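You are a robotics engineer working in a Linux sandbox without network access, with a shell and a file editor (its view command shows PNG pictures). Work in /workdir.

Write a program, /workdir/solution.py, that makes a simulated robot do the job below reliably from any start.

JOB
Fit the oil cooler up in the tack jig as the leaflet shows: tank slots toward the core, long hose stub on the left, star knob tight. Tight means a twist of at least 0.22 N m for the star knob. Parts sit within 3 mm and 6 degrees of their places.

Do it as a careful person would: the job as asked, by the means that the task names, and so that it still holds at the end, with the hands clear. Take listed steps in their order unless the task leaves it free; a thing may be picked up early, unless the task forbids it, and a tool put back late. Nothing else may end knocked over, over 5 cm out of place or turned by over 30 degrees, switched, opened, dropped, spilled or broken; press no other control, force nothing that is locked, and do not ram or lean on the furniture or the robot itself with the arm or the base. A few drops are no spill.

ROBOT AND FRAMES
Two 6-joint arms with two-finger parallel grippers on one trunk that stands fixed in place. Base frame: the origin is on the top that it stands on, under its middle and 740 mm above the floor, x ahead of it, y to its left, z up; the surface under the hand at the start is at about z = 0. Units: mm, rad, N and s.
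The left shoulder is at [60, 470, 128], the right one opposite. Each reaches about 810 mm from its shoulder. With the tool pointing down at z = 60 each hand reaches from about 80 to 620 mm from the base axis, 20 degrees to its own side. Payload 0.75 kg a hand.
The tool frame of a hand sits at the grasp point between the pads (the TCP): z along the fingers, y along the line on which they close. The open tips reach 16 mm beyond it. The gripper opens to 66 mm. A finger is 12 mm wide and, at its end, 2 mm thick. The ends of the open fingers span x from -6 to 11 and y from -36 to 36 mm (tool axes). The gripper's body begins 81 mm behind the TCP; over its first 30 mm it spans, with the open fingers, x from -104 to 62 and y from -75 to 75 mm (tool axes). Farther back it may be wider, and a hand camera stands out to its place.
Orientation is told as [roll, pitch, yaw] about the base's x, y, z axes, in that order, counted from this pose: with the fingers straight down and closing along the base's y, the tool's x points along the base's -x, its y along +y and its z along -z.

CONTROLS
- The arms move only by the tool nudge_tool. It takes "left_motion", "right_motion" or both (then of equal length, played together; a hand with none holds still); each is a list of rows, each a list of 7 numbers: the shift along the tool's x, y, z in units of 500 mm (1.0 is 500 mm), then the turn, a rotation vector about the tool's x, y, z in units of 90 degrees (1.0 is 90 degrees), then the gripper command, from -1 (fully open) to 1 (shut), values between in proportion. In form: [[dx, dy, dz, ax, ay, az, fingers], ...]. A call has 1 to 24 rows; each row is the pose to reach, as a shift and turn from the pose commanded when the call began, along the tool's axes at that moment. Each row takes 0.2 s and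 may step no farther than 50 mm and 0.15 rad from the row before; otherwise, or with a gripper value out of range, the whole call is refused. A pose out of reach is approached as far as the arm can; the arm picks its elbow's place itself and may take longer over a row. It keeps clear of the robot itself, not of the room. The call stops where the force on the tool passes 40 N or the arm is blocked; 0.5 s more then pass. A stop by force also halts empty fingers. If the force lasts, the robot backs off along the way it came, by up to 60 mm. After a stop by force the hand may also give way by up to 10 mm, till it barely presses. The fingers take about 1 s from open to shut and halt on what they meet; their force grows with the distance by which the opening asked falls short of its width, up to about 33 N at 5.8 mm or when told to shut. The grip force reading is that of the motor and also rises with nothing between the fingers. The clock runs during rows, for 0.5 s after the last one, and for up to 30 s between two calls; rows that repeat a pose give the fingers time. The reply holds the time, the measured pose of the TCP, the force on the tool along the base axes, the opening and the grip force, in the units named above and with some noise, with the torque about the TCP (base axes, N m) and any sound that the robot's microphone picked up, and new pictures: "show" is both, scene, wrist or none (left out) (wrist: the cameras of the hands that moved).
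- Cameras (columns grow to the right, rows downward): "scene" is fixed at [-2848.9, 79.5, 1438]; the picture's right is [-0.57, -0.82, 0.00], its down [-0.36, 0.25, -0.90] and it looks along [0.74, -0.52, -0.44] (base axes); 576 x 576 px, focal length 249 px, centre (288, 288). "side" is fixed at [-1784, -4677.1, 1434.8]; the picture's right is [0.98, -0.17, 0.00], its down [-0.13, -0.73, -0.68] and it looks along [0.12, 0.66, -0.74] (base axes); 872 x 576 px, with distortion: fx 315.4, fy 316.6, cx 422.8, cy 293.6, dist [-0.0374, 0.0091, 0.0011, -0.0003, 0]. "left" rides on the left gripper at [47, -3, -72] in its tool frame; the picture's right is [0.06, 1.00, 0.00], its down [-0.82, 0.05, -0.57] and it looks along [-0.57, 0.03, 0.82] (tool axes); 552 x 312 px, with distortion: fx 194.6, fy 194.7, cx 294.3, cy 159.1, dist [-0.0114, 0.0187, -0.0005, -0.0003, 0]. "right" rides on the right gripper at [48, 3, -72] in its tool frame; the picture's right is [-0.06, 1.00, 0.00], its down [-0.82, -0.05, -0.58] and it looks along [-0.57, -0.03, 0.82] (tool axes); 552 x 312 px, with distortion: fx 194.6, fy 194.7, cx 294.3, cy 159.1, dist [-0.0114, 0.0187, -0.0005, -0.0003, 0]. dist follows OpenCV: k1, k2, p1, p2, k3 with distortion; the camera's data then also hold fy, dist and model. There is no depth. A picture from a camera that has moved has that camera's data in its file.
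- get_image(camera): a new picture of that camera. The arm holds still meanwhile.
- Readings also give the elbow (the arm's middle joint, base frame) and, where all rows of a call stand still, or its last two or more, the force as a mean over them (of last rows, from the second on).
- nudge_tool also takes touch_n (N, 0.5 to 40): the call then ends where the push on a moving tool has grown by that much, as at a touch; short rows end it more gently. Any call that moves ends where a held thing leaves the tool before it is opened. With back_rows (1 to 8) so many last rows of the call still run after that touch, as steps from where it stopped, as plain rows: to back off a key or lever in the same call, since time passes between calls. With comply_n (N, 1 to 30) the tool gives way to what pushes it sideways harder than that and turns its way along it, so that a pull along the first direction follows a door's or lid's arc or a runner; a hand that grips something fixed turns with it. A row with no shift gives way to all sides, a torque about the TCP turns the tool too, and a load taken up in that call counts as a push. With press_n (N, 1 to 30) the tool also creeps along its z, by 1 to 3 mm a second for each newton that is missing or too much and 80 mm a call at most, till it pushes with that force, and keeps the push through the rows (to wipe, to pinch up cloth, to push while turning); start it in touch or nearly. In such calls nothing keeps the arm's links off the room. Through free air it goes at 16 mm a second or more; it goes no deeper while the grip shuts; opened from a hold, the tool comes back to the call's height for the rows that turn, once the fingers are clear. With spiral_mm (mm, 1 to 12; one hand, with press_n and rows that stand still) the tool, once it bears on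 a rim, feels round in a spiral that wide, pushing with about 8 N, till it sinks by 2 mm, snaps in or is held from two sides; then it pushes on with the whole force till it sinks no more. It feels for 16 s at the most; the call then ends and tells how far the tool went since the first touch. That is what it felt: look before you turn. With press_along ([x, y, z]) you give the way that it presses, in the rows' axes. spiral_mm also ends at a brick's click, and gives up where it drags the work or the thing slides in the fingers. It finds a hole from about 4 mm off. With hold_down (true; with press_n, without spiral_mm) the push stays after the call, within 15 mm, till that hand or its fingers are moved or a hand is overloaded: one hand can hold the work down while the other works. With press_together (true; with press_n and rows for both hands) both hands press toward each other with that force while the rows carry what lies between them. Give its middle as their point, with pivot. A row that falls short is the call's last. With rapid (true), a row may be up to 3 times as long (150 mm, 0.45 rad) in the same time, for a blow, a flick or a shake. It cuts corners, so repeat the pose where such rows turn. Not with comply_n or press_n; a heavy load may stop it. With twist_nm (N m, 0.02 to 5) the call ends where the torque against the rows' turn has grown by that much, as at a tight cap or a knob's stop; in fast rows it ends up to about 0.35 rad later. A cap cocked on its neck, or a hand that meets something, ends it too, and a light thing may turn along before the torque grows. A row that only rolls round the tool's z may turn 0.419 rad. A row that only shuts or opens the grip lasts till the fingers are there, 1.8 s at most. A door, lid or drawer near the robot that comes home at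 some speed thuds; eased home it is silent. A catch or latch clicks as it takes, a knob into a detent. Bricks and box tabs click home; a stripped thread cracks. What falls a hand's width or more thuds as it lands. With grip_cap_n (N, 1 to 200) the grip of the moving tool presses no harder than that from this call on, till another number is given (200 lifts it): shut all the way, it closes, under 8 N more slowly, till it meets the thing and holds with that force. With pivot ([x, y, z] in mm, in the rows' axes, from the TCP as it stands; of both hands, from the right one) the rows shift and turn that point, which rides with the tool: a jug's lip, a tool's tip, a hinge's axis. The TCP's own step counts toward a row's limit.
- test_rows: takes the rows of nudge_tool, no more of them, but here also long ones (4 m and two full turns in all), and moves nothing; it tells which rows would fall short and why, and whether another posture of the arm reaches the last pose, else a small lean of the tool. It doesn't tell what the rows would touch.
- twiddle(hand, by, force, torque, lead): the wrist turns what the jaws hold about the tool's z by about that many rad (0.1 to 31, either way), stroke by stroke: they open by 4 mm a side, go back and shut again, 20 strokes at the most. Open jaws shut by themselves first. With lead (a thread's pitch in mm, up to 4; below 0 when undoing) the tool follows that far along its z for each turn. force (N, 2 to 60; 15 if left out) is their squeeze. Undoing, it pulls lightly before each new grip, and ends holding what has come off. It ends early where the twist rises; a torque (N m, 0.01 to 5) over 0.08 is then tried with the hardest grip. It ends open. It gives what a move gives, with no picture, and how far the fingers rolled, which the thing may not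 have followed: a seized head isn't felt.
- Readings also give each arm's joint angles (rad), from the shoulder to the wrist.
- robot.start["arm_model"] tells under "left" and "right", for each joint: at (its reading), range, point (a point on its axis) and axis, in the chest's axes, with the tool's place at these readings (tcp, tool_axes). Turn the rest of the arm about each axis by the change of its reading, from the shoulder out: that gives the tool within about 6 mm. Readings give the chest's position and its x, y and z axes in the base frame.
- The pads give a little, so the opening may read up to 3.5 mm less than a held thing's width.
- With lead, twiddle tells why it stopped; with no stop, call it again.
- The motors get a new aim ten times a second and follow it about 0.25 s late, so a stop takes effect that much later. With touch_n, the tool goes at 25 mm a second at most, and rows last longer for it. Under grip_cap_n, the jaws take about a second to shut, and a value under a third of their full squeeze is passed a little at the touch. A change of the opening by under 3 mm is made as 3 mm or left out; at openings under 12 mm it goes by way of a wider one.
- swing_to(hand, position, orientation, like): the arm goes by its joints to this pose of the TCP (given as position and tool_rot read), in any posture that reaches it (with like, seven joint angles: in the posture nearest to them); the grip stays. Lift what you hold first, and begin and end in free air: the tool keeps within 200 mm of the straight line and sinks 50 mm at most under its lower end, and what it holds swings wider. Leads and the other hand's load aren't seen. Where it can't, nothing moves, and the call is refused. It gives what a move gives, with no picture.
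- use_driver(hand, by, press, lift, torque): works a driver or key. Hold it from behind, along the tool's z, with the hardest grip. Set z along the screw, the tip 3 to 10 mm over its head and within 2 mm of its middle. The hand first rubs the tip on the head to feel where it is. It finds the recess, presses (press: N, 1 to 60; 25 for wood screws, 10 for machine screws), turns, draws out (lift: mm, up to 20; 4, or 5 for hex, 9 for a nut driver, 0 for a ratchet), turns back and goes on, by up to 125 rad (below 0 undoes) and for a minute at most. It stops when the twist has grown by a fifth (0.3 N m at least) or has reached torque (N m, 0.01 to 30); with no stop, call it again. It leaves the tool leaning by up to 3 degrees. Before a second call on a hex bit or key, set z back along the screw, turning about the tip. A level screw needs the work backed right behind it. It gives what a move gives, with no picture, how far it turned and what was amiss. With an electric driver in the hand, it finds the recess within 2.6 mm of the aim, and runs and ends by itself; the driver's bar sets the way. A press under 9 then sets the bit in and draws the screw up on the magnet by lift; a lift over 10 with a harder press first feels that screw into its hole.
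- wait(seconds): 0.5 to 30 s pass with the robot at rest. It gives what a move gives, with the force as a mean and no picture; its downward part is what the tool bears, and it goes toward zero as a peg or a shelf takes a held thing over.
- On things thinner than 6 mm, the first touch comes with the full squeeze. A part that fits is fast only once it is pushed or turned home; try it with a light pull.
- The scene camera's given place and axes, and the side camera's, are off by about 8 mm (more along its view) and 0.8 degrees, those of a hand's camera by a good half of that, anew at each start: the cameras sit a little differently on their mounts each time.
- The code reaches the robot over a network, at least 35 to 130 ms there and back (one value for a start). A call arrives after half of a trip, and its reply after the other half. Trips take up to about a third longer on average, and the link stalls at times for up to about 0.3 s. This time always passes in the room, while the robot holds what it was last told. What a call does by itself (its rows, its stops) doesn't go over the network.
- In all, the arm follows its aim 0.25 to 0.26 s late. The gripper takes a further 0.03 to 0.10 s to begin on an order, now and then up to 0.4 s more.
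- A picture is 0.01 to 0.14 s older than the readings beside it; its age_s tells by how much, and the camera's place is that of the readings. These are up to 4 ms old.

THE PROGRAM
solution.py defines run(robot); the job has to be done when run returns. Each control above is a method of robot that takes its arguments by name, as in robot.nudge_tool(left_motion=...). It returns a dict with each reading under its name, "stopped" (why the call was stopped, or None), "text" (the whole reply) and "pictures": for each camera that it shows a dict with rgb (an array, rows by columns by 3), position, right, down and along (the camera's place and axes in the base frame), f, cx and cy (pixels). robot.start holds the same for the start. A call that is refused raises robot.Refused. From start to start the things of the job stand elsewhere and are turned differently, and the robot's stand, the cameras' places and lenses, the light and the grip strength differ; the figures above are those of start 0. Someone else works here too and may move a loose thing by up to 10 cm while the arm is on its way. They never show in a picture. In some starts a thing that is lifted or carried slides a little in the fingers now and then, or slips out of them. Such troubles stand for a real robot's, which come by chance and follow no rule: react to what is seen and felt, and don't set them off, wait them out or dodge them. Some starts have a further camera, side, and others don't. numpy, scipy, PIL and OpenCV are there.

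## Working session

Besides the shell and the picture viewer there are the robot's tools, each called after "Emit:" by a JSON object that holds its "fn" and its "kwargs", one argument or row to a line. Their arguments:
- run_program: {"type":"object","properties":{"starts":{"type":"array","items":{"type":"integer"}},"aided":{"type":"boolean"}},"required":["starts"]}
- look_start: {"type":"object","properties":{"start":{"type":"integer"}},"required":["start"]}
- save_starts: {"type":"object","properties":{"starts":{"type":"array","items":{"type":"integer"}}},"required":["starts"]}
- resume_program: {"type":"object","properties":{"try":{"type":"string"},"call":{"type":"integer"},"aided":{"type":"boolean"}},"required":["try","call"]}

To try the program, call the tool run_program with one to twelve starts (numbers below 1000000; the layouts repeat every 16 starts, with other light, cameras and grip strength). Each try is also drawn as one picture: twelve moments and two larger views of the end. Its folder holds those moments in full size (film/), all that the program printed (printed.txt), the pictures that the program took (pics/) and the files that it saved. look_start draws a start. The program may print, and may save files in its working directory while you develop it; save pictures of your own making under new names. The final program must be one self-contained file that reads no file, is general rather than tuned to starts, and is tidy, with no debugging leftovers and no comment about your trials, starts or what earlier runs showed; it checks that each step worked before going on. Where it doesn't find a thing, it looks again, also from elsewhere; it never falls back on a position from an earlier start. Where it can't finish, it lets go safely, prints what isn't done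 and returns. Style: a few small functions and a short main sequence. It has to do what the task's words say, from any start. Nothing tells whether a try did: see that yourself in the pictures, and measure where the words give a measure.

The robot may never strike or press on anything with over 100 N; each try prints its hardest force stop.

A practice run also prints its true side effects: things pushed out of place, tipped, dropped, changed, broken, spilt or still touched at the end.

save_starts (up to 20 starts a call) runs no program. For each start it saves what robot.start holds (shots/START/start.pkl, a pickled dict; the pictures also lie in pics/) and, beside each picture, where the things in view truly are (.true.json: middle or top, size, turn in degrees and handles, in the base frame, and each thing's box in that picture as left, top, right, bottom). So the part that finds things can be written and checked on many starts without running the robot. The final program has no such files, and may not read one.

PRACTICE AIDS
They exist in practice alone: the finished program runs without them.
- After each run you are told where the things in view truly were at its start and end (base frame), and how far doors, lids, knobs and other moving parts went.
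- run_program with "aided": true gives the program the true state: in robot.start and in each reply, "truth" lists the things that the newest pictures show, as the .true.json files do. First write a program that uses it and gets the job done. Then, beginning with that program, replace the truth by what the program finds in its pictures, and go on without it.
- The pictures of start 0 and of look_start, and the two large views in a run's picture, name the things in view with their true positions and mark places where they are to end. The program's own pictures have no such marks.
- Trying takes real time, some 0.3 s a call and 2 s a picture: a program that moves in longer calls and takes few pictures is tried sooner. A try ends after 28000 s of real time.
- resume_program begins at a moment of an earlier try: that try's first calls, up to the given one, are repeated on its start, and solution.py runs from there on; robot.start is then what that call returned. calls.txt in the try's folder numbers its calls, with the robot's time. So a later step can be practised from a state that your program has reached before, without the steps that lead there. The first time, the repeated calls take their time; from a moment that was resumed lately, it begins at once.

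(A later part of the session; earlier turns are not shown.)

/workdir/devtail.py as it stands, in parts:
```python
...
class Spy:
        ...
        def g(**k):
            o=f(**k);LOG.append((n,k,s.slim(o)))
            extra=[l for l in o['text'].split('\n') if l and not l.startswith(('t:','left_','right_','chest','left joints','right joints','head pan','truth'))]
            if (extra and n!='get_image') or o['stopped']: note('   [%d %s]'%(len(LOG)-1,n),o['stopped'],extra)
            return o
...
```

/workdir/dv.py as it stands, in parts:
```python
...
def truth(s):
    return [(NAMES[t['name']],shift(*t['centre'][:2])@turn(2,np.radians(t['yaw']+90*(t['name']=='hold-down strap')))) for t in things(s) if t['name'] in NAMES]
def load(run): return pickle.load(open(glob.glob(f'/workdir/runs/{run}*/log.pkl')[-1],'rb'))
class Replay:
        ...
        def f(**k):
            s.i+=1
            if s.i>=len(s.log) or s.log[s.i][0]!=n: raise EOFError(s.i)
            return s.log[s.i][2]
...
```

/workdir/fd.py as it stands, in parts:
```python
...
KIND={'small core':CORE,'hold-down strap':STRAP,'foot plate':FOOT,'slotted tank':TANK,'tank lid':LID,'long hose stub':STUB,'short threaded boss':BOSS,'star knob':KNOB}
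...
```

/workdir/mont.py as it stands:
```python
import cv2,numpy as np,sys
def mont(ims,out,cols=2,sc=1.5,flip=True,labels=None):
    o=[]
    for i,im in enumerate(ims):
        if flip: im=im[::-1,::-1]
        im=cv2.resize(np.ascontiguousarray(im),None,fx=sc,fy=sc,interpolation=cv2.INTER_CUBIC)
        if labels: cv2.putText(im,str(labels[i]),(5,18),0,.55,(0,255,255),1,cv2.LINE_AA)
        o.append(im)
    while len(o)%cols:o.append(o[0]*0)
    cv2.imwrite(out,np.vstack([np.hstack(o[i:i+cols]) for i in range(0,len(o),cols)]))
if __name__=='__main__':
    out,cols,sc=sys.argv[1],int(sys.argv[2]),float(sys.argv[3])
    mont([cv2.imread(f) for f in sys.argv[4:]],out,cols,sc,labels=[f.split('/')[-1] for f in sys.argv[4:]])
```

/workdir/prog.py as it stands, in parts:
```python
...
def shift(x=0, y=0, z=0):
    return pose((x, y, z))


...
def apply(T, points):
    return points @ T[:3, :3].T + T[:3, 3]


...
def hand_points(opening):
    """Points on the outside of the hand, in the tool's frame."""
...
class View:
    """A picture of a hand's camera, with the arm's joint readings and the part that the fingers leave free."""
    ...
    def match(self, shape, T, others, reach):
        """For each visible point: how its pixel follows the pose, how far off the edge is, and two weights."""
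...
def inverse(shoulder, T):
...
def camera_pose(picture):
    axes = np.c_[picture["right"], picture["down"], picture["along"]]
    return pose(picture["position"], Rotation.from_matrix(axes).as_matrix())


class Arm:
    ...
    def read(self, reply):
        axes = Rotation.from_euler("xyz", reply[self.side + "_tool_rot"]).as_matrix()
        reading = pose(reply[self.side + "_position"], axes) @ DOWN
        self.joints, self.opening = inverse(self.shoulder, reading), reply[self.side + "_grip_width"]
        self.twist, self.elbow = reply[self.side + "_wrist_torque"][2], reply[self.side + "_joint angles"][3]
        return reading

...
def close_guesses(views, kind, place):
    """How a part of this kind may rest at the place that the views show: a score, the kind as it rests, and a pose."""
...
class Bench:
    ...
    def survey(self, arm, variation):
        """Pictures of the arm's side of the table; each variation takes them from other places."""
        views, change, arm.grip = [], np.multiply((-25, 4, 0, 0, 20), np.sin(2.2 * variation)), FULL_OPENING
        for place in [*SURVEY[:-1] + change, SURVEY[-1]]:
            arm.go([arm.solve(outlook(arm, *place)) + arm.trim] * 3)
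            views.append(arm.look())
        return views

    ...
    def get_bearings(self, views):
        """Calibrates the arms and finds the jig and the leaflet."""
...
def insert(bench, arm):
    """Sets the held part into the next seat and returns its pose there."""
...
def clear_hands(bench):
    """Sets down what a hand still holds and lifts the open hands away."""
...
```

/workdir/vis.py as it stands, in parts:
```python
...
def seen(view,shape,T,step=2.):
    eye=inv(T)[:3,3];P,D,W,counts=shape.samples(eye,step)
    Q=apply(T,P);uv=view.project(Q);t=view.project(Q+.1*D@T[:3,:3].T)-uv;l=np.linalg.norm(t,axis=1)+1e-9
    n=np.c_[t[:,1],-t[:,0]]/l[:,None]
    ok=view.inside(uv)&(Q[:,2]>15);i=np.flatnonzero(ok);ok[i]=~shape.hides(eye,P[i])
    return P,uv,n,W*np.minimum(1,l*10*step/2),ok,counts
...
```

View /workdir/tmp/m.png

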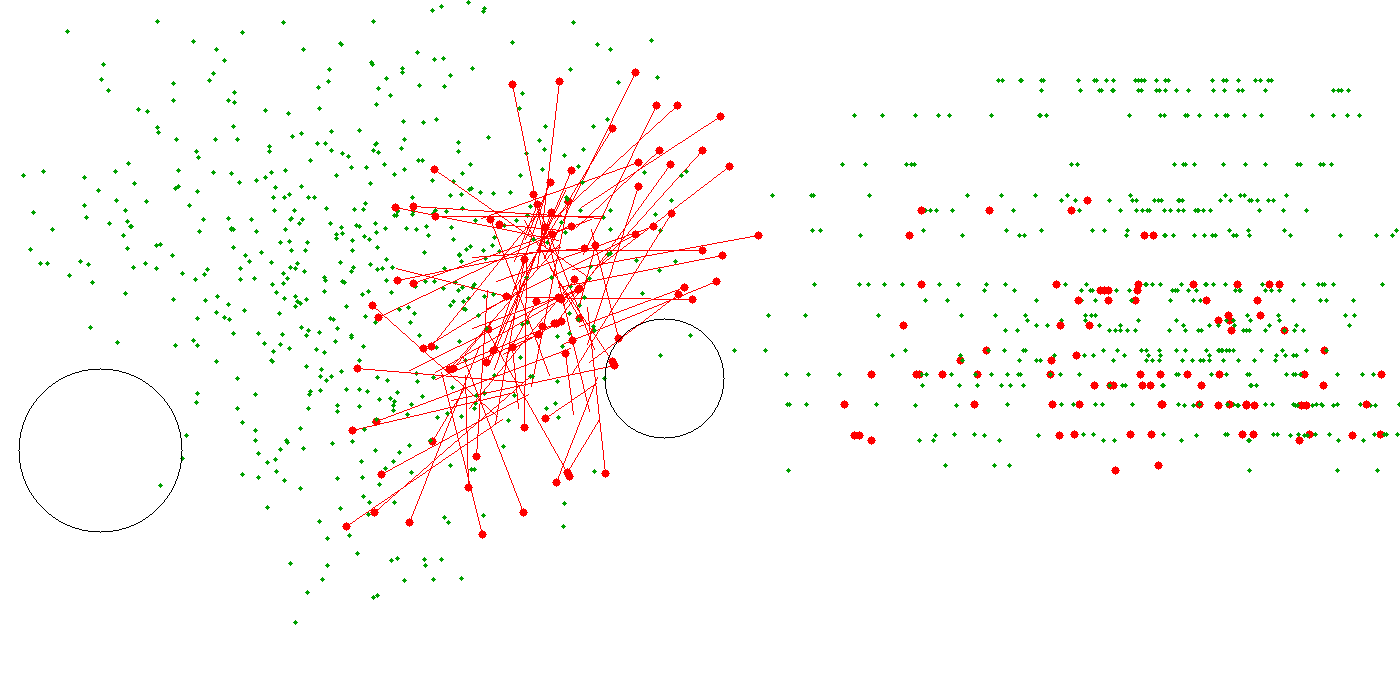

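```bash
cd /workdir && export OMP_NUM_THREADS=1 && python3 - <<'E'
from dv import *
D=[d for d in pickle.load(open('runs/039_start25/body.pkl','rb')) if 'joint' not in d[2]]
bad=np.array(['body' in r for s,T,r in D])
last=np.array([r.split('row')[1][:4].strip(' (')=='6' for s,T,r in D])
for h in (60,90,110,130,150,170):
    d=[]
    for s,T,r in D:
        P=apply(T,hand_points(66));P=P[P[:,2]<h];sh=np.array([60,470*(1 if s=='left' else -1)])
        d.append(norm(P[:,:2]-sh,axis=1).min() if len(P) else 999)
    d=np.array(d);print(h,'bad max',np.sort(d[bad])[-8:].round(),'good below',[(t,int((d[~bad]<t).sum())) for t in (100,110,120,130,140)])
E
python3 - <<'E'
import sys;sys.path.insert(0,'/workdir')
from dv import *
# how near do real parts lie to the shoulders
for s in range(16):
    print(s,sorted((round(min(norm(T[:2,3]-(60,470*g)) for g in (1,-1))),n) for n,T in truth(s))[:2])
E
```

```text
60 bad max [999. 999. 999. 999. 999. 999. 999. 999.] good below [(100, 0), (110, 0), (120, 4), (130, 18), (140, 29)]
90 bad max [999. 999. 999. 999. 999. 999. 999. 999.] good below [(100, 6), (110, 10), (120, 20), (130, 36), (140, 43)]
110 bad max [108. 108. 108. 110. 114. 116. 122. 181.] good below [(100, 20), (110, 32), (120, 49), (130, 66), (140, 80)]
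130 bad max [104. 104. 107. 108. 108. 110. 114. 116.] good below [(100, 26), (110, 44), (120, 59), (130, 75), (140, 88)]
150 bad max [104. 104. 107. 108. 108. 110. 114. 116.] good below [(100, 32), (110, 48), (120, 63), (130, 84), (140, 98)]
170 bad max [104. 104. 107. 108. 108. 110. 114. 116.] good below [(100, 36), (110, 55), (120, 69), (130, 90), (140, 103)]
0 [(210, 'hose stub'), (278, 'foot plate')]
1 [(250, 'hose stub'), (257, 'foot plate')]
2 [(239, 'lid'), (322, 'hose stub')]
3 [(262, 'hose stub'), (314, 'tank')]
4 [(173, 'tank'), (239, 'star knob')]
5 [(175, 'lid'), (212, 'hose stub')]
6 [(262, 'star knob'), (263, 'lid')]
7 [(193, 'hose stub'), (286, 'tank')]
8 [(166, 'boss'), (274, 'foot plate')]
9 [(147, 'hose stub'), (284, 'tank')]
10 [(160, 'tank'), (313, 'boss')]
11 [(142, 'hose stub'), (208, 'lid')]
12 [(271, 'foot plate'), (351, 'tank')]
13 [(305, 'tank'), (338, 'star knob')]
14 [(304, 'star knob'), (320, 'tank')]
15 [(214, 'tank'), (225, 'strap')]
```

```bash
cd /workdir && export OMP_NUM_THREADS=1 OPENBLAS_NUM_THREADS=1 && cat > t27.py <<'E'
# collects the close views of recheck from aided logs, with the truth
from dv import *
import re,prog
prog.true_pose=lambda T:''
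out=[]
for run in sys.argv[1:]:
    rp=Replay(run);b=Bench(rp);clear_hands(b);b.get_bearings([v for a in b.arms for v in b.survey(a,0)]);log=rp.log;seen=[]
    for l in open(glob.glob('runs/'+run+'/notes.txt')[0]):
        m=re.match(r'#(\d+)   place \[\s*(\S+)\s+(\S+?)\s*\] (\d)',l)
        if not m: continue
        n,place=int(m[1]),shift(float(m[2]),float(m[3]));idx=[i for i in range(n+1) if log[i][0]=='get_image'][-int(m[4]):];vs=[];ts=[]
        for i in idx:
            side=log[i][1]['camera'];arm=b.arms[side=='right'];arm.read(log[i-1][2]);p=log[i][2]['pictures'][side]
            arm.joints=(arm.joints+inverse(arm.shoulder,camera_pose(p)@inv(arm.given_mount)))/2;vs.append(View(arm,p));ts+=log[i][2].get('truth') or []
        if not ts: continue
        t=min(ts,key=lambda t:norm(t['centre'][:2]-place[:2,3]))
        if norm(t['centre'][:2]-place[:2,3])<20 and seen.count(t['centre'])<3: seen.append(t['centre']);out.append((run,n,t,place,vs))
for o in out:
    for v in o[4]: v.arm.robot=None
pickle.dump(out,open('tmp/close.pkl','wb'));print([(o[2]['name'][-4:],o[2]['tilt']) for o in out])
E
cat > t28.py <<'E'
from fd import *
import prog
prog.true_pose=lambda T:''
D=pickle.load(open('tmp/close.pkl','rb'))
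for run,n,t,place,vs in D:
    if t['name'] not in KIND or not any(a in t['name'] for a in sys.argv[1].split(',')): continue
    s='%s %d %s %d:'%(run[-7:],n,t['name'][-4:],t['tilt'])
    for sp in eval(sys.argv[2]):
        prog.ANYHOW=sp;g=sorted(close_guesses(vs,KIND[t['name']],place),key=lambda g:-g[0])
        s+='  | '+' '.join('%d:%d l%d'%(np.degrees(f.righting),m,np.degrees(np.arccos(T[2,2]))) for m,f,T in g[:2])
    print(s,flush=True)
E
timeout 280 python3 t27.py 038_start20 038_start30 038_start35 037_start44 && timeout 290 python3 t28.py lid '[(5,5,1.5,.06,.06,.25),(5,5,2.5,.12,.12,.25),(5,5,3,.18,.18,.25)]'
```

```text
Traceback (most recent call last):
  File "/workdir/t27.py", line 13, in <module>
    side=log[i][1]['camera'];arm=b.arms[side=='right'];arm.read(log[i-1][2]);p=log[i][2]['pictures'][side]
                                                       ~~~~~~~~^^^^^^^^^^^^^
  File "/workdir/prog.py", line 539, in read
    axes = Rotation.from_euler("xyz", reply[self.side + "_tool_rot"]).as_matrix()
                                      ~~~~~^^^^^^^^^^^^^^^^^^^^^^^^^
KeyError: 'left_tool_rot'
```

```bash
cd /workdir && wc -l src/*.py && cat build.py && cat src/a_geometry.py
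```

```text
  285 src/a_geometry.py
  209 src/b_vision.py
  196 src/c_arm.py
  230 src/d_bench.py
  113 src/e_plan.py
  294 src/f_actions.py
  112 src/g_main.py
 1439 total
import glob,sys
src=''.join(open(f).read() for f in sorted(glob.glob('/workdir/src/*.py')))
open('/workdir/prog.py','w').write(src)
blob=''
if len(sys.argv)>2:
    import pickle,base64,zlib
    blob='BLOB=%r\n'%base64.b64encode(zlib.compress(pickle.dumps(pickle.load(open(glob.glob('/workdir/runs/%s*/states.pkl'%sys.argv[2])[0],'rb'))[int(sys.argv[3])])))
if len(sys.argv)>1:
    if sys.argv[1]=='final': open('/workdir/solution.py','w').write(''.join(l for l in src.splitlines(True) if not l.rstrip().endswith('#D')))
    else: open('/workdir/solution.py','w').write(src+'\n\n'+open('/workdir/devtail.py').read()+blob+open(sys.argv[1]).read())
"""Fits the oil cooler up in its tack jig, guided by the two hand cameras.

Every thing is a wire model that is fitted to the edges in the pictures.  The fingers and the jig calibrate
the cameras and the arms.  Poses are 4 x 4 matrices in the base frame; lengths are in mm, angles in rad.
"""
from collections import Counter, namedtuple
from contextlib import suppress
from copy import copy
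from functools import cached_property, lru_cache
from itertools import pairwise, product

import cv2
import numpy as np
from numpy.linalg import inv, norm, solve
from scipy.spatial import ConvexHull
from scipy.spatial.transform import Rotation


NOTES=[] #D
def note(*a): #D
    NOTES.append(' '.join('%.2f'%x if isinstance(x,(float,np.floating)) else str(x) for x in a)) #D
def est(*a): pass #D
def dg(x): return np.r_[x[:3],np.degrees(x[3:])].round(1) #D
def shown(view,*items): NOTES.append((view,items)) #D
class Trouble(Exception):
    """A step did not work."""


# ---------------------------------------------------------------- poses

def pose(place=(0, 0, 0), axes=np.eye(3)):
    T = np.eye(4)
    T[:3, :3], T[:3, 3] = axes, place
    return T


def shift(x=0, y=0, z=0):
    return pose((x, y, z))


def turn(axis, angle):
    """The turn about axis 0, 1 or 2."""
    i, j, T = (axis + 1) % 3, (axis + 2) % 3, np.eye(4)
    T[i, i], T[i, j], T[j, i], T[j, j] = np.cos(angle), -np.sin(angle), np.sin(angle), np.cos(angle)
    return T


def motion(x):
    """The pose for a shift and a rotation vector."""
    return pose(x[:3], cv2.Rodrigues(np.array(x[3:], float))[0])


def offset(A, B):
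    """The shift and rotation vector from A to B, in A's axes."""
    D = inv(A) @ B
    return np.r_[D[:3, 3], Rotation.from_matrix(D[:3, :3]).as_rotvec()]


def motions(xs):
    Ts = np.tile(np.eye(4), (len(xs), 1, 1))
    Ts[:, :3, :3], Ts[:, :3, 3] = Rotation.from_rotvec(xs[:, 3:]).as_matrix(), xs[:, :3]
    return Ts


def apply(T, points):
    return points @ T[:3, :3].T + T[:3, 3]


def apart(A, B):
    return norm(A[:2, 3] - B[:2, 3])


def heading(T):
    return np.arctan2(T[1, 0], T[0, 0])


def level(T):
    """The pose that stands flat on the table under T."""
    return shift(*T[:2, 3]) @ turn(2, heading(T))


DOWN = turn(1, np.pi)


# ---------------------------------------------------------------- models

class Shape:
    """Points on edges (place, direction, normal if it is a round side's outline, weight) and convex solids."""

    def __init__(self, edges=np.zeros((0, 10)), solids=()):
        self.edges, self.solids = edges, list(solids)

    def __add__(self, other):
        return Shape(np.vstack([self.edges, other.edges]), self.solids + other.solids)

    def at(self, T):
        R, e = T[:3, :3], self.edges
        return Shape(np.c_[apply(T, e[:, :3]), e[:, 3:6] @ R.T, e[:, 6:9] @ R.T, e[:, 9]],
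                     [planes @ inv(T) for planes in self.solids])

    @cached_property
    def planes(self):
        return np.vstack(self.solids).astype(np.float32), np.cumsum([0] + [len(s) for s in self.solids[:-1]])

    @cached_property
    def corners(self):
        """The corners of the box round the edges, down to z = 0."""
        points = np.vstack([self.edges[:, :3], (0, 0, 0)])
        return np.array(list(product(*zip(points.min(0), points.max(0)))))

    def gap(self, points):
        """How far the nearest of the points is outside the solids, up to 100 mm."""
        planes, first = self.planes
        low, high = points.min(0), points.max(0)
        bounds = planes[:, :3].clip(0) @ low + planes[:, :3].clip(None, 0) @ high + planes[:, 3]
        gap, points = 100.0, np.vstack([points.T, np.ones(len(points))])
        for bound, k in sorted(zip(np.maximum.reduceat(bounds, first), range(len(first)))):
            if bound < gap:
                gap = min(gap, (self.solids[k] @ points).max(0).min())
        return gap

    def covers(self, points, margin):
        """Which of the points are inside the solids or within the margin of them."""
        return np.any([(planes[:, :3] @ points.T + planes[:, 3:]).max(0) < margin for planes in self.solids], 0)

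    def hides(self, eye, points):
        if not self.solids:
            return np.zeros(len(points), bool)
        planes, first = self.planes
        slope = planes[:, :3] @ (points - eye).T.astype(np.float32) + np.float32(1e-9)
        meet = -(planes @ np.float32([*eye, 1]) + np.float32(0.25))[:, None] / slope
        enter = np.maximum.reduceat(meet * (slope < 0), first)
        return (enter < np.minimum.reduceat(np.where(slope > 0, meet, np.float32(1)), first).clip(None, 1)).any(0)


def union(shapes):
    return sum(shapes, Shape())


def line(a, b, weight=1.0, normal=(0, 0, 0)):
    along = np.subtract(b, a)
    count = max(1, round(norm(along) / 2)) if weight else 0
    places = a + np.outer(np.arange(count) + 0.5, along / max(count, 1))
    return Shape(np.c_[places, np.tile([*along / norm(along), *normal, weight], (count, 1))])


def loop(corners, weight=1.0):
    return union(line(a, b, weight) for a, b in zip(corners, np.roll(corners, -1, 0)))


def rect(x0, x1, y0, y1, z):
    return np.array([[x0, y0, z], [x1, y0, z], [x1, y1, z], [x0, y1, z]], float)


def circle(x, y, z, radius, angles=np.arange(12) * np.pi / 6):
    return np.c_[x + radius * np.cos(angles), y + radius * np.sin(angles), np.full(len(angles), z)]


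def ring(x, y, z, radius, weight=1.0, start=0.0, sweep=2 * np.pi):
    count = max(2, round(max(radius / 2, 1.6) * sweep))
    angles = start + (np.arange(count) + 0.5) * sweep / count
    return Shape(np.c_[circle(x, y, z, radius, angles), circle(0, 0, 0, 1, angles + np.pi / 2),
                       np.tile([0, 0, 0, weight], (count, 1))])


def solid(*corners):
    return Shape(solids=[np.unique(ConvexHull(np.vstack(corners)).equations.round(6), axis=0)])


def prism(lower, upper, top=1.0, side=0.0, bottom=0.0):
    sides = union(line(a, b, side) for a, b in zip(lower, upper))
    return loop(upper, top) + sides + loop(lower, bottom) + solid(lower, upper)


def box(x0, x1, y0, y1, z0, z1, *weights):
    return prism(rect(x0, x1, y0, y1, z0), rect(x0, x1, y0, y1, z1), *weights)


def rod(x, y, z0, z1, radius, weight=1.0):
    sides = union(line((x, y, z0) + radius * n, (x, y, z1) + radius * n, weight, n)
                  for n in circle(0, 0, 0, 1, np.arange(16) * np.pi / 8))
    return sides + solid(circle(x, y, z0, radius), circle(x, y, z1, radius))


def jig_shape():
    """The jig, with its origin on the table under the core's middle, y along the core and x toward the post."""
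    shape = box(-45, 90, -155, 155, 0, 11.8, 1, 0, 0.3) + box(60.4, 79.8, -13.7, 13.7, 12, 98, 1, 0.5, 0.3)
    shape += rod(42, 0, 12, 121, 4, 0.4) + ring(42, 0, 122.5, 3) + rod(70, 0, 98, 110, 3) + ring(70, 0, 112.4, 1.6)
    profile = [(20.7, 12), (34.5, 12), (34.5, 38.1), (24.7, 38.1), (20.7, 32.2)]
    for a, b in product((1, -1), repeat=2):
        shape += prism(*(np.array([(a * x, b * y, z) for x, z in profile]) for y in (40.2, 63.9)), 1, 1, 1)
        shape += rod(a * 11, b * 133, 12, 22, 3, 0.5) + ring(a * 11, b * 133, 24.3, 1.6, 0.5)
    return shape


def knob_shape():
    lobe = ring(14.9, 0, 27, 4.95, 0.7, -1.4, 2.8) + ring(0, 0, 27, 15.2, 0.7, 0.36, 0.33)
    lobe += ring(14.9, 0, 14.8, 6, 1, -1.7, 3.4) + rod(15, 0, 15.3, 25.5, 5.3, 0)
    lobes = union(lobe.at(turn(2, k * np.pi / 3)) for k in range(6))
    return lobes + ring(0, 0, 27, 4.35, 2) + rod(0, 0, 24, 27, 15.2, 0) + rod(0, 0, 0, 24, 10, 0)


def finger_shape(opening):
    """The outline of both fingers in the tool's frame."""
    shape = Shape()
    for side in (1, -1):
        def at(x, y, z):
            return x, side * (opening / 2 + y), z
        shape += line(at(8.8, 1.7, 13.7), at(17.5, 21.1, -30)) + line(at(-1.1, -0.2, 13.7), at(-18.9, 4.8, -35))
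        shape += line(at(8.8, -0.2, 13.7), at(-1.1, -0.2, 13.7), 3)
    return shape


@lru_cache
def hand_points(opening):
    """Points on the outside of the hand, in the tool's frame."""
    def skin(near, far, spacing):
        rims = [np.vstack([np.linspace(a, b, int(np.ptp(far, axis=0).max() / spacing) + 2)
                           for a, b in zip(corners, np.roll(corners, -1, 0))]) for corners in (near, far)]
        return np.vstack(np.linspace(*rims, int((near[0, 2] - far[0, 2]) / spacing) + 2))
    finger = np.vstack([skin(rect(-3, 9, 0, 2.5, TIP), rect(-21, 21, 0, 25, -40), 6),
                        skin(rect(-21, 21, 0, 25, -40), rect(-26, 26, 0, 25, -81), 9)]) + (0, opening / 2, 0)
    body = [(-32, 32, -75, 75, -81, -115), (-104, -32, -28, 28, -92, -140), (32, 62, -20, 20, -62, -110)]
    return np.vstack([finger, finger * (1, -1, 1)]
                     + [skin(rect(*b[:4], b[4]), rect(*b[:4], b[5]), 12) for b in body])


TIP, PAD = 15.0, 3.5        # the fingertips' middle along the tool's z and x
JIG = jig_shape()
LEAFLET = line((0, -210, 0), (0, 210, 0)) + solid(rect(0, 195, -212, 212, 0), rect(85, 105, -212, 212, 267))
ROBOT = rod(0, 0, 0, 600, 68, 0) + rod(60, 470, 0, 30, 105, 0) + rod(60, -470, 0, 30, 105, 0)
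CLUTTER = solid(rect(-200, 900, -900, 900, 0), rect(-200, 900, -900, 900, 65))      # room for things not seen

# levels: heights of the clearest edges.  turns: how many ways round it fits.  width, grip: between the fingers,
# and the fingertips' x and z on it.  depth: how far it goes down from the first touch to its seat.
# righting: for a part that has fallen over, how far a hand turns it back toward upright in one go.
Kind = namedtuple("Kind", "name levels turns width grip depth shape righting", defaults=[0])
FOOT = Kind("foot plate", (3.7, 16), 1, 33.4, (-13, 7), 12.3,
            box(-31, 31, -20, 20, 0, 3.7) + ring(21, 11, 3.7, 3.7, 2) + ring(21, -11, 3.7, 3.7, 2)
            + box(-27.7, 1.6, -16.7, 16.7, 3.7, 13.7, 0.3)
            + prism(rect(-27.7, 1.6, -16.7, 16.7, 13.7), rect(-26.3, 0.2, -15.3, 15.3, 16.1)))
CORE = Kind("core", (86,), 2, 40, (0, 72), 26, box(-79.7, 79.7, -19.9, 19.9, 0, 86, 1, 0.3, 0.3))
TANK = Kind("tank", (76,), 1, 40, (0, 58), 12,
            box(-18, 18, -19.9, 19.9, 0, 76, 1, 0.3, 0.4)
            + union(loop(rect(-15.2, 15.2, -17.2, 17.2, z)) for z in (0, 76)))
LID = Kind("lid", (12,), 2, 40, (0, 8), 6,
           box(-18.1, 18.1, -19.8, 19.8, 6, 12, 1, 0, 0.2) + ring(0, 0, 12, 9.75) + box(-15, 15, -17, 17, 0, 6, 0))
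STUB = Kind("long hose stub", (44,), 12, 18.8, (0, 28), 8,
            ring(0, 0, 44, 6.15) + ring(0, 0, 44, 9.05) + rod(0, 0, 11, 43, 9.6, 0.3)
            + ring(0, 0, 10.2, 13.15) + rod(0, 0, 8, 10.2, 13, 0) + rod(0, 0, 0, 8, 9.4, 0))
BOSS = Kind("short boss", (24,), 12, 26, (0, 12), 8,
            ring(0, 0, 24, 6.1) + ring(0, 0, 24, 12.1) + rod(0, 0, 8, 23.5, 13, 0.2)
            + ring(0, 0, 8, 13, 0.2) + rod(0, 0, 0, 8, 9.4, 0))
STRAP = Kind("strap", (10,), 1, 26, (0, 2.5), 24.5,
             box(-47, 47, -13, 13, 0, 10, 1, 0.3, 0.5) + ring(9, 0, 10, 4.75, 2) + ring(37, 0, 10, 3.75, 2))
KNOB = Kind("star knob", (27,), 6, 38, (PAD, 13), 7, knob_shape())
STACKED = LID, STUB, BOSS       # these sit in another part, which can shift and rock


def fallen(kind, shape, angle, spin, righting, width, grip):
    """The kind as it rests after a fall: spun about its axis, then tipped toward x; the angles are in degrees."""
    rest = turn(1, np.radians(angle)) @ turn(2, np.radians(spin)) @ shift(z=-kind.levels[-1] / 2)
    heights = apply(rest, shape.edges[:, :3])[:, 2]
    return Kind(kind.name, (np.ptp(heights),), kind.turns if angle == 180 else 1, width, grip, 0,
                shape.at(shift(z=-heights.min()) @ rest), np.radians(righting))


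def fallen_kinds():
    """The ways in which the parts may rest after a fall, with the edges that show then."""
    foot = FOOT.shape + loop(rect(-31, 31, -20, 20, 0)) + ring(21, 11, 0, 3.7, 2) + ring(21, -11, 0, 3.7, 2)
    lid = box(-18.1, 18.1, -19.8, 19.8, 6, 12, 0.3, 0, 1) + ring(0, 0, 6, 9.75, 0.5)
    lid += union(loop(rect(-x, x, -x - 1.7, x + 1.7, 0), 2) for x in (12.1, 13.7))
    spigot = ring(0, 0, 0, 6.1) + ring(0, 0, 0, 8.3) + rod(0, 0, 2, 8, 9.4) + ring(0, 0, 8, 13)
    stub, boss = STUB.shape + spigot + rod(0, 0, 11, 43, 9.6, 0.7), BOSS.shape + spigot + rod(0, 0, 8, 23.5, 13, 0.8)
    knob = KNOB.shape + ring(0, 0, 0, 9.7) + ring(0, 0, 0, 4.2) + rod(0, 0, 0, 15, 10)
    knob += union(rod(x, y, 16, 26, 5.8, 0.5) for x, y, _ in circle(0, 0, 0, 15)[::2])
    return [fallen(FOOT, foot, 180, 0, 118, 40, (14, 6)), fallen(LID, lid, 180, 0, 106, 40, (6, 1.5)),
            fallen(TANK, TANK.shape, 90, 0, 90, 40, (14, 15)), fallen(TANK, TANK.shape, 90, 90, 90, 36, (14, 17)),
            fallen(STUB, stub, 96, 0, 96, 19, (5, 6)), fallen(STUB, stub, 180, 0, 100, 19, (-2, 7)),
            fallen(BOSS, boss, 90, 0, 90, 26, (1, 7)), fallen(BOSS, boss, 180, 0, 100, 26, (0, 4)),
            fallen(KNOB, knob, 59, 90, 59, 41, (3, 12)), fallen(KNOB, knob, 90, 90, 90, 41, (3, 12)),
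            fallen(KNOB, knob, 180, 90, 100, 41, (-2, 2))]


FALLEN = fallen_kinds()
```

```bash
cd /workdir && cat src/c_arm.py src/d_bench.py
```

```text
# ---------------------------------------------------------------- the arms

UPPER_ARM, ELBOW_LEAD, FOREARM, HAND = 305.94, np.arctan(0.2), 300.0, 199.7
JOINT_MIN = np.array([-2.7, -1.8, 0.38, -1.7, 0.1, -3.03])
JOINT_MAX = np.array([2.7, 1.21, 3.09, 1.7, 2.19, 3.03])
SLACK = np.array([2, 11, 7, 4, 6, 3]) / 1000        # how far friction holds each joint back
SAG = np.array([0, 17, 8, 0, 0, 0]) / 1000          # how far weight draws it on
FULL_OPENING = 66.0


def forward(shoulder, q):
    return (pose(shoulder) @ turn(2, q[0]) @ turn(1, q[1]) @ shift(60, 0, 300) @ turn(1, q[2] - np.pi / 2)
            @ shift(FOREARM) @ turn(0, q[3]) @ turn(1, q[4]) @ turn(0, q[5]) @ shift(HAND) @ turn(1, np.pi / 2))


def inverse(shoulder, T):
    wrist = T[:3, 3] - HAND * T[:3, 2] - shoulder
    span = min(norm(wrist), UPPER_ARM + FOREARM - 0.01)
    lead = np.arccos((UPPER_ARM ** 2 + span ** 2 - FOREARM ** 2) / (2 * UPPER_ARM * span))
    bend = np.arccos((span ** 2 - UPPER_ARM ** 2 - FOREARM ** 2) / (2 * UPPER_ARM * FOREARM))
    q = np.arctan2(wrist[1], wrist[0]), np.arctan2(norm(wrist[:2]), wrist[2]) - lead - ELBOW_LEAD, bend + ELBOW_LEAD
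    M = (turn(2, q[0]) @ turn(1, q[1] + q[2] - np.pi / 2)).T[:3, :3] @ T[:3, :3] @ turn(1, -np.pi / 2)[:3, :3]
    return np.r_[q, np.arctan2(M[1, 0], -M[2, 0]), np.arccos(M[0, 0].clip(-1, 1)), np.arctan2(M[0, 1], M[0, 2])]


def camera_pose(picture):
    axes = np.c_[picture["right"], picture["down"], picture["along"]]
    return pose(picture["position"], Rotation.from_matrix(axes).as_matrix())


class Arm:
    """One arm.  Its poses are true ones: the readings with the calibrated joint errors added."""

    def __init__(self, robot, side):
        self.robot, self.side = robot, side
        self.sign = 1 if side == "left" else -1
        self.shoulder = np.array([60.0, 470 * self.sign, 128])
        self.errors, self.trim, self.grip = np.zeros(6), -SAG, FULL_OPENING
        self.aim, self.wanted, self.load, self.tried = self.read(robot.start), None, None, []
        self.mount = self.given_mount = inv(self.aim) @ camera_pose(robot.start["pictures"][side])

    def read(self, reply):
        axes = Rotation.from_euler("xyz", reply[self.side + "_tool_rot"]).as_matrix()
        reading = pose(reply[self.side + "_position"], axes) @ DOWN
        self.joints, self.opening = inverse(self.shoulder, reading), reply[self.side + "_grip_width"]
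        self.twist, self.elbow = reply[self.side + "_wrist_torque"][2], reply[self.side + "_joint angles"][3]
        return reading

    def true(self, joints):
        return forward(self.shoulder, joints + self.errors)

    @property
    def tool(self):
        return self.true(self.joints)

    @property
    def cargo(self):
        return self.load.shape.at(self.tool) if self.load else Shape()

    def above(self, T):
        return self.tool[2, 3] - T[2, 3]

    def solve(self, T):
        return inverse(self.shoulder, T) - self.errors

    def reaches(self, T, margin=0.1):
        q = self.solve(T)
        return (q > JOINT_MIN + margin).all() and (q < JOINT_MAX - margin).all()

    def look(self):
        """Takes a picture.  After settle, it also learns how far the joints have fallen short."""
        picture = self.robot.get_image(camera=self.side)["pictures"][self.side]
        self.joints = (self.joints + inverse(self.shoulder, camera_pose(picture) @ inv(self.given_mount))) / 2
        if self.wanted is not None:
            short, self.wanted = (self.wanted - self.joints).clip(-0.03, 0.03), None
            self.trim = self.trim + short - 0.4 * short.clip(-0.003, 0.003)
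        return View(self, picture)

    def nudge(self, poses, **options):
        """Commands these poses, one row each.  Returns why the arm stopped short, or None."""
        fingers = 1 - 2 * self.grip / FULL_OPENING
        rows = np.array([[*offset(self.aim, T) / np.repeat([500, np.pi / 2], 3), fingers] for T in poses])
        reply = self.robot.nudge_tool(**{self.side + "_motion": rows.round(9).tolist()}, **options)
        reading = self.read(reply)
        self.aim, self.wanted = reading if reply["stopped"] else poses[-1], None
        if "out of reach" in reply["text"]:
            self.aim = forward(self.shoulder, self.joints + self.trim)
            raise Trouble("the %s arm does not reach far enough" % self.side)
        if self.load and not self.holds(self.load.kind):
            lost, self.load = self.load, None
            raise Trouble("the %s has left the hand" % lost.kind.name)
        return reply["stopped"]

    def play(self, path, pace=1.0, **options):
        """Commands these joint angles one after the other.  Returns why the arm stopped short, or None."""
        poses, last = [], inverse(self.shoulder, self.aim)
        for q in np.clip(path, JOINT_MIN, JOINT_MAX):
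            course = [forward(self.shoulder, between) for between in np.linspace(last, q, 9)]
            steps = np.array([offset(a, b) for a, b in pairwise(course)]) / np.repeat([45, 0.14], 3)
            count = int(8 * norm(steps.reshape(-1, 3), axis=1).max() / pace) + 1
            poses += [forward(self.shoulder, between) for between in np.linspace(last, q, count + 1)[1:]]
            last = q
        for first in range(0, len(poses), 24):
            stopped = self.nudge(poses[first:first + 24], **options)
            if stopped:
                return stopped
        return None

    def go(self, path):
        if self.play(path):
            raise Trouble("the %s arm met something on its way" % self.side)

    def swing(self, q):
        """Commands these joint angles outright, whatever the command and the posture were, if there is a way."""
        T = forward(self.shoulder, q)
        angles = Rotation.from_matrix((T @ DOWN)[:3, :3]).as_euler("xyz")
        with suppress(self.robot.Refused):
            reply = self.robot.swing_to(hand=self.side, position=T[:3, 3].tolist(), orientation=angles.tolist(),
                                        like=np.insert(q, 2, 0).tolist())
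            reading = self.read(reply)
            self.aim = reading if reply["stopped"] else T

    def relax(self):
        """Commands the hand to where it is, so that it neither presses nor creeps on."""
        self.go([self.joints + self.trim])

        self.relax()
        self.grip = min(opening, FULL_OPENING)
        self.nudge([self.aim] * 5)

    def holds(self, kind):
        return -7 < self.opening - kind.width < 4

    def lead(self, T):
        """How far each joint's command has to be ahead while the tool sinks at T."""
        return SLACK * np.where(self.solve(T) - self.solve(shift(z=2) @ T) > -2e-4, 1, -1)

    def settle(self, T, way=()):
        """Comes down on T slowly, with every joint's slack taken up the same way."""
        q, lead = self.solve(T) + self.trim, self.lead(T)
        back = self.solve(shift(z=4) @ T) + self.trim - 0.003 * np.sign(lead)
        if not self.reaches(T, 0):
            raise Trouble("the %s arm does not reach far enough" % self.side)
        self.go([*way, *[back - 1.5 * lead] * 3, *np.linspace(back, q, 4) + lead, q + lead])
        self.wanted = self.solve(T)

    def sink(self, T, depth, step):
        """Goes straight down from T, step mm at a time, as long as the hand follows."""
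        lead, done = self.trim + self.lead(T), 0
        for reach in np.linspace(0, depth, int(np.ceil(depth / step / 5)) + 1)[1:]:
            path = [self.solve(shift(z=-z) @ T) + lead for z in (*np.linspace(done, reach, 6)[1:], reach)]
            if self.play(path) or self.above(T) > 11 - reach:
                break
            done = reach

    def feel_in(self):
        """Presses lightly and feels round in a spiral till the load sinks into its seat."""
        self.relax()
        self.nudge([self.aim] * 2, press_n=6, spiral_mm=4, press_along=(-self.tool[2, :3]).tolist())
        self.swing(self.joints + self.trim)

    def rise(self, *heights):
        """Goes straight up through these heights above where the hand is."""
        start = self.tool
        self.go([self.solve(self.raised(start, start[2, 3] + z)) + self.trim for z in heights])

    def raised(self, T, z):
        """T at height z, drawn in toward the shoulder if it would be out of reach."""
        T = shift(z=z - T[2, 3]) @ T
        wrist = T[:3, 3] - HAND * T[:3, 2] - self.shoulder
        return shift(*wrist[:2] * min(0, np.sqrt(594 ** 2 - wrist[2] ** 2) / norm(wrist[:2]) - 1)) @ T

    def climb(self, T, z, detour):
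        """The joint angles from T up to height z and then, with a detour, out to where it is clear of the trunk."""
        rise = max(z - T[2, 3], 0)
        poses = [self.raised(T, T[2, 3] + h) for h in np.linspace(0, rise, int(rise / 30) + 2)]
        poses.append(self.raised(shift(detour * max(220 - T[0, 3], 0)) @ T, T[2, 3] + rise))
        return np.unwrap([self.solve(P) for P in poses], axis=0).clip(JOINT_MIN, JOINT_MAX)

    def route(self, goal, obstacles):
        """The commands for the lowest way up, across and down to the goal that keeps the hand and its load clear."""
        start, points, obstacles = self.tool, hand_points(max(self.grip, round(self.opening))), obstacles + CLUTTER
        if self.load:
            shape = self.load.kind.shape
            points = np.vstack([points, apply(self.load.pose, np.vstack([shape.edges[:, :3], shape.corners]))])
        for margin, z, detour in product((12, 1), np.arange(95, 330, 15), (False, True)):
            up, down = self.climb(start, z, detour), self.climb(goal, z, detour)[::-1]
            corners = [*up[-2:], *down[:2]]
            across = np.vstack([np.linspace(a, b, int(abs(a - b).max() / 0.05) + 2) for a, b in pairwise(corners)])
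            if all(obstacles.gap(apply(shift(z=-15) @ self.true(q), points)) > margin for q in across):
                self.last_route=(margin,z,detour) #D
                return np.vstack([up[1:], down[:-1]]) + self.trim
        raise Trouble("there is no free way for the %s arm" % self.side)


# ---------------------------------------------------------------- what stands on the bench

PITCH, THREAD = 1.25, 7.5       # the stud's pitch, and how far the knob has to go down on it

# The leaflet's steps: each part with its seat's place and turn on the jig.  The knob's is at the thread's start.
STEPS = [(FOOT, 0, 112, 12, 90), (FOOT, 0, -112, 12, -90), (CORE, 0, 0, 12, 90),
         (TANK, 0, 99, 16, 90), (TANK, 0, -99, 16, -90), (LID, 0, 99, 86, 90), (LID, 0, -99, 86, -90),
         (STUB, 0, 99, 90, 90), (BOSS, 0, -99, 90, -90), (STRAP, 33, 0, 98, 0), (KNOB, 42, 0, 108 + THREAD, 90)]

# The places from which each hand looks at the table, as outlook takes them.  It rests at the last one.
SURVEY = [(200, -76, 280, 20, 10), (330, -72, 280, 20, -40), (480, -64, 230, 0, 0), (450, -45, 270, 0, -10),
          (400, -36, 270, 10, -30), (420, -25, 270, 10, 10), (350, -30, 270, 20, 40), (330, -12, 280, 20, -30),
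          (180, -12, 280, 20, 0)]

# How far a pose may be from the one that is expected.
FLAT = 3, 3, 0.01, 1e-4, 1e-4, 0.1
ANYHOW = 5, 5, 1.5, 0.06, 0.06, 0.25
IN_HAND = 2.5, 0.25, 2.5, 0.004, 0.05, 0.004
SLID = 7, 0.6, 7, 0.04, 0.15, 0.004
IN_SEAT = 1.5, 1.5, 1.5, 0.02, 0.02, 0.02
CAMERA = 2, 2, 2, 0.006, 0.006, 0.006


def outlook(arm, radius, bearing, z, tilt, yaw):
    """A tool pose round the arm's shoulder; the angles are in degrees."""
    return (shift(*arm.shoulder[:2], z) @ turn(2, arm.sign * np.radians(bearing)) @ shift(radius)
            @ turn(2, arm.sign * np.radians(yaw)) @ turn(1, np.radians(tilt)) @ DOWN)


def jig_guesses(views, yaws):
    return [T for _, T in candidates({12: cv2.GaussianBlur(edge_plan(views, 12), (0, 0), 2)}, JIG, yaws, 3)]


def part_guesses(views, kind):
    """Where a part of this kind may stand upright: a score, the kind and a pose."""
    plans = {z: edge_plan(views, z) for z in kind.levels}
    step = 4 / norm(kind.shape.edges[:, :2], axis=1).max() if kind.turns < 12 else 1
    found = candidates(plans, kind.shape, np.arange(0, 2 * np.pi / kind.turns, step), 6)
    return [(score, kind, T) for score, T in found if score > 0.36]


def close_guesses(views, kind, place):
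    """How a part of this kind may rest at the place that the views show: a score, the kind as it rests, and a pose."""
    for form in [kind] + [form for form in FALLEN if form.name == kind.name]:
        yaws = np.radians(np.arange(0, 360 // form.turns, 45))
        T = max((locate(views, form.shape, place @ turn(2, yaw), ANYHOW) for yaw in yaws), key=merit).pose
        fits = [refine([view], form.shape, T, T, CAMERA, reaches=(3, 2, 2)) for view in views]
        note('   close',form.name,round(np.degrees(form.righting)),round(sum(map(merit,fits))),np.array([f.quality for f in fits]),T[:3,3],'lean %.0f'%np.degrees(np.arccos(T[2,2]))) #D
        if np.mean([fit.quality for fit in fits]) > 0.2:
            yield sum(map(merit, fits)), form, level(T) if T[2, 2] > 0.993 else T


def root_information(fit, floor):
    """The matrix that weighs a pose's difference from a fit, which is trusted no better than floor."""
    covariance = inv(fit.information / 4 + np.diag(np.repeat([1e-4, 10.0], 3))) + np.diag(np.repeat(floor, 3) ** 2)
    return np.linalg.cholesky(inv(covariance)).T


class Part:
    """A part with its pose.  While it is held, that is in the tool's frame, and grip is the tool's intended pose on it.

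    A tank is not sure until it has been seen on which side its slots are.
    """

    def __init__(self, kind, T):
        self.kind, self.pose, self.grip, self.sure = kind, T, None, kind is not TANK

    @property
    def shape(self):
        return self.kind.shape.at(self.pose)

    @property
    def on_jig(self):
        return apply(self.pose, self.kind.shape.corners)[:, 2].min() > 8

    def matches(self, other):
        return self.kind is other.kind and apart(self.pose, other.pose) < 6


class Bench:
    def __init__(self, robot):
        self.arms = [Arm(robot, "left"), Arm(robot, "right")]
        self.jig, self.leaflet, self.loose, self.fitted = None, Shape(), [], []
        self.sightings, self.mounts, self.bare, self.last_taken = [], {}, None, np.eye(4)

    def survey(self, arm, variation):
        """Pictures of the arm's side of the table; each variation takes them from other places."""
        views, change, arm.grip = [], np.multiply((-25, 4, 0, 0, 20), np.sin(2.2 * variation)), FULL_OPENING
        for place in [*SURVEY[:-1] + change, SURVEY[-1]]:
            arm.go([arm.solve(outlook(arm, *place)) + arm.trim] * 3)
            views.append(arm.look())
        return views

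    def find_mount(self, arm, views):
        """Where the camera sits on the hand, from the fingers in the mean of the pictures."""
        mean = copy(views[0])
        mean.image, mean.camera = np.mean([view.image for view in views], 0), arm.given_mount
        mean.free = np.ones_like(mean.free)
        for spread in ((4, 4, 9), (2, 2, 4)):
            fit = sight(mean, finger_shape(mean.opening), [*spread, 0.005, 0.005, 0.005])
            mean.camera = fit.pose
        note('mount',arm.side,fit.quality,offset(arm.given_mount,fit.pose)) #D
        arm.mount, self.mounts[arm] = fit.pose, (fit.pose, root_information(fit, (0.15, 0.001)))
        for view in views:
            view.update()

    def find_jig(self, views):
        """The jig's pose as one arm's views have it, with each view's true camera pose for that jig."""
        best = None
        for T in jig_guesses(views, np.radians(np.arange(0, 360, 4))):
            near = sorted(views, key=lambda view: -view.visible(JIG, T, Shape())[3].sum())[:4]
            fits = [sight(view, JIG.at(T), np.repeat([8, 0.025], 3)) for view in near]
            worth = sum(map(merit, fits))
            note('  jig?',T[:2,3],round(worth),np.array([f.quality for f in fits])) #D
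            if best is None or worth > best[0]:
                best = worth, T, zip(near, fits)
        self.jig = best[1]
        for view, fit in best[2]:
            self.note_sighting(view, fit)

    def note_sighting(self, view, fit):
        if fit.quality > 0.38 and fit.seen > 80:
            camera = inv(self.jig) @ fit.pose
            self.sightings.append((view.arm, view.joints, camera, root_information(fit, (0.7, 0.002))))

    def calibrate(self):
        """Finds the joints' errors, the cameras' mounts and the jig's place that explain all sightings of the jig."""
        def misfit(x):
            self.jig, priors = shift(*x[:2]) @ turn(2, x[2]), []
            for arm, values in zip(self.arms, x[3:].reshape(2, 12)):
                mount, root = self.mounts[arm]
                arm.errors, arm.mount = values[:6], mount @ motion(values[6:])
                priors += [values[:6] / 0.04, root @ values[6:]]
            return np.array(priors + [root @ offset(self.jig @ camera, arm.true(joints) @ arm.mount)
                                      for arm, joints, camera, root in self.sightings])

        x = np.r_[self.jig[:2, 3], heading(self.jig),
                  np.ravel([[arm.errors, offset(self.mounts[arm][0], arm.mount)] for arm in self.arms])]
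        for tolerance in (50, 10, 4, 4):
            error = misfit(x)
            weight = np.repeat(1 / np.hypot(1, norm(error, axis=1) / tolerance), 6)
            slopes = np.array([(misfit(x + step) - error).ravel() / 1e-5 for step in 1e-5 * np.eye(len(x))]).T
            x = x - np.linalg.lstsq(slopes * weight[:, None], error.ravel() * weight, rcond=None)[0]
        r=misfit(x) #D
        misfit(x)
        note('cal',self.jig[:2,3],np.degrees(x[2]).round(2),norm(r,axis=1).round(1),[(a.errors*1000).round() for a in self.arms],*[offset(self.mounts[a][0], a.mount)*[1,1,1,1e3,1e3,1e3] for a in self.arms]) #D

    def get_bearings(self, views):
        """Calibrates the arms and finds the jig and the leaflet."""
        self.sightings = []
        for arm in self.arms:
            own = [view for view in views if view.arm is arm]
            self.find_mount(arm, own)
            self.find_jig(own)
        self.calibrate()
        self.sightings = []
        for view in views:
            view.update()
            self.note_sighting(view, sight(view, JIG.at(self.jig), np.repeat([2, 0.005], 3)))
        if any(sum(sighting[0] is arm for sighting in self.sightings) < 3 for arm in self.arms):
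            self.jig = None
            raise Trouble("the jig is not found")
        self.calibrate()
        for view in views:
            view.update()
        self.find_leaflet(views)

    def follow_jig(self, views):
        """Finds the jig anew, in case it has been pushed along with what is fitted in it."""
        work, yaws = self.work().at(inv(self.jig)), heading(self.jig) + np.radians(np.arange(-32, 33, 4))
        guesses = self.jig, jig_guesses(views, yaws)[0]
        fits = [refine(views, work, T, T, FLAT, reaches=(6, 4, 3, 2, 2)) for T in guesses]
        jig = max(fits, key=lambda fit: fit.quality).pose
        note('follow',[f.quality for f in fits],dg(offset(self.jig,jig))) #D
        for part in self.fitted:
            part.pose = jig @ inv(self.jig) @ part.pose
        self.jig = jig

    @property
    def missing(self):
        return [step[0] for step in STEPS[len(self.fitted):]]

    def seat(self, step=None):
        """The seat for this step, or for the next one.

        A stacked part mostly follows the one below it, and a lid keeps a little away from the core's edge.
        """
        step = len(self.fitted) if step is None else step
        kind, x, y, z, yaw = STEPS[step]
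        seat = self.jig @ shift(x, y, z) @ turn(2, np.radians(yaw))
        if kind in STACKED:
            below = self.fitted[step - 2]
            seat[:2, 3] += 0.6 * (below.pose @ shift(z=below.kind.levels[-1]) - seat)[:2, 3]
        return seat @ shift(0.6 * (kind is LID))

    def work(self, *but):
        """The jig with all that is fitted in it."""
        jig = Shape() if self.jig is None else JIG.at(self.jig)
        return jig + union(part.shape for part in self.fitted if part not in but)

    def things(self, *but):
        return self.work(*but) + self.leaflet + ROBOT + union(part.shape for part in self.loose if part not in but)

    def find_leaflet(self, views):
        for score, T in candidates({0: edge_plan(views, 0)}, LEAFLET, np.radians(np.arange(-40, 41, 2)), 1):
            if score > 0.6 and apart(T, self.jig) > 200:
                self.leaflet = LEAFLET.at(T)

    def unfound(self, *doubtful):
        """The kinds of which more parts are missing than are known to lie about."""
        known = Counter(part.kind.name for part in self.loose if part not in doubtful)
        return [kind for kind, count in Counter(self.missing).items() if count > known[kind.name]]

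    def adopt(self, guesses):
        """Takes the best of the guesses for the parts that are not found yet, one for each place."""
        for score, kind, T in sorted(guesses, key=lambda guess: -guess[0]):
            middle = apply(T, kind.shape.edges[:, :3] * (0.3, 0.3, 0.5))
            if any(kind.name == other.name for other in self.unfound()) and self.things().gap(middle) > 0:
                self.loose.append(Part(kind, T))
                note('found',kind.name,round(np.degrees(kind.righting)),score,T[:2,3],true_pose(T)) #D

    def find_parts(self, views):
        """Finds the missing parts that stand on the table.  A part that lies on the jig is kept as known."""
        self.loose = [part for part in self.loose if part.on_jig]
        self.adopt([guess for kind in self.unfound() for guess in part_guesses(views, kind)])
        for part in self.loose:
            if not part.on_jig:
                part.pose = refine(views, part.kind.shape, part.pose, part.pose, FLAT).pose
```

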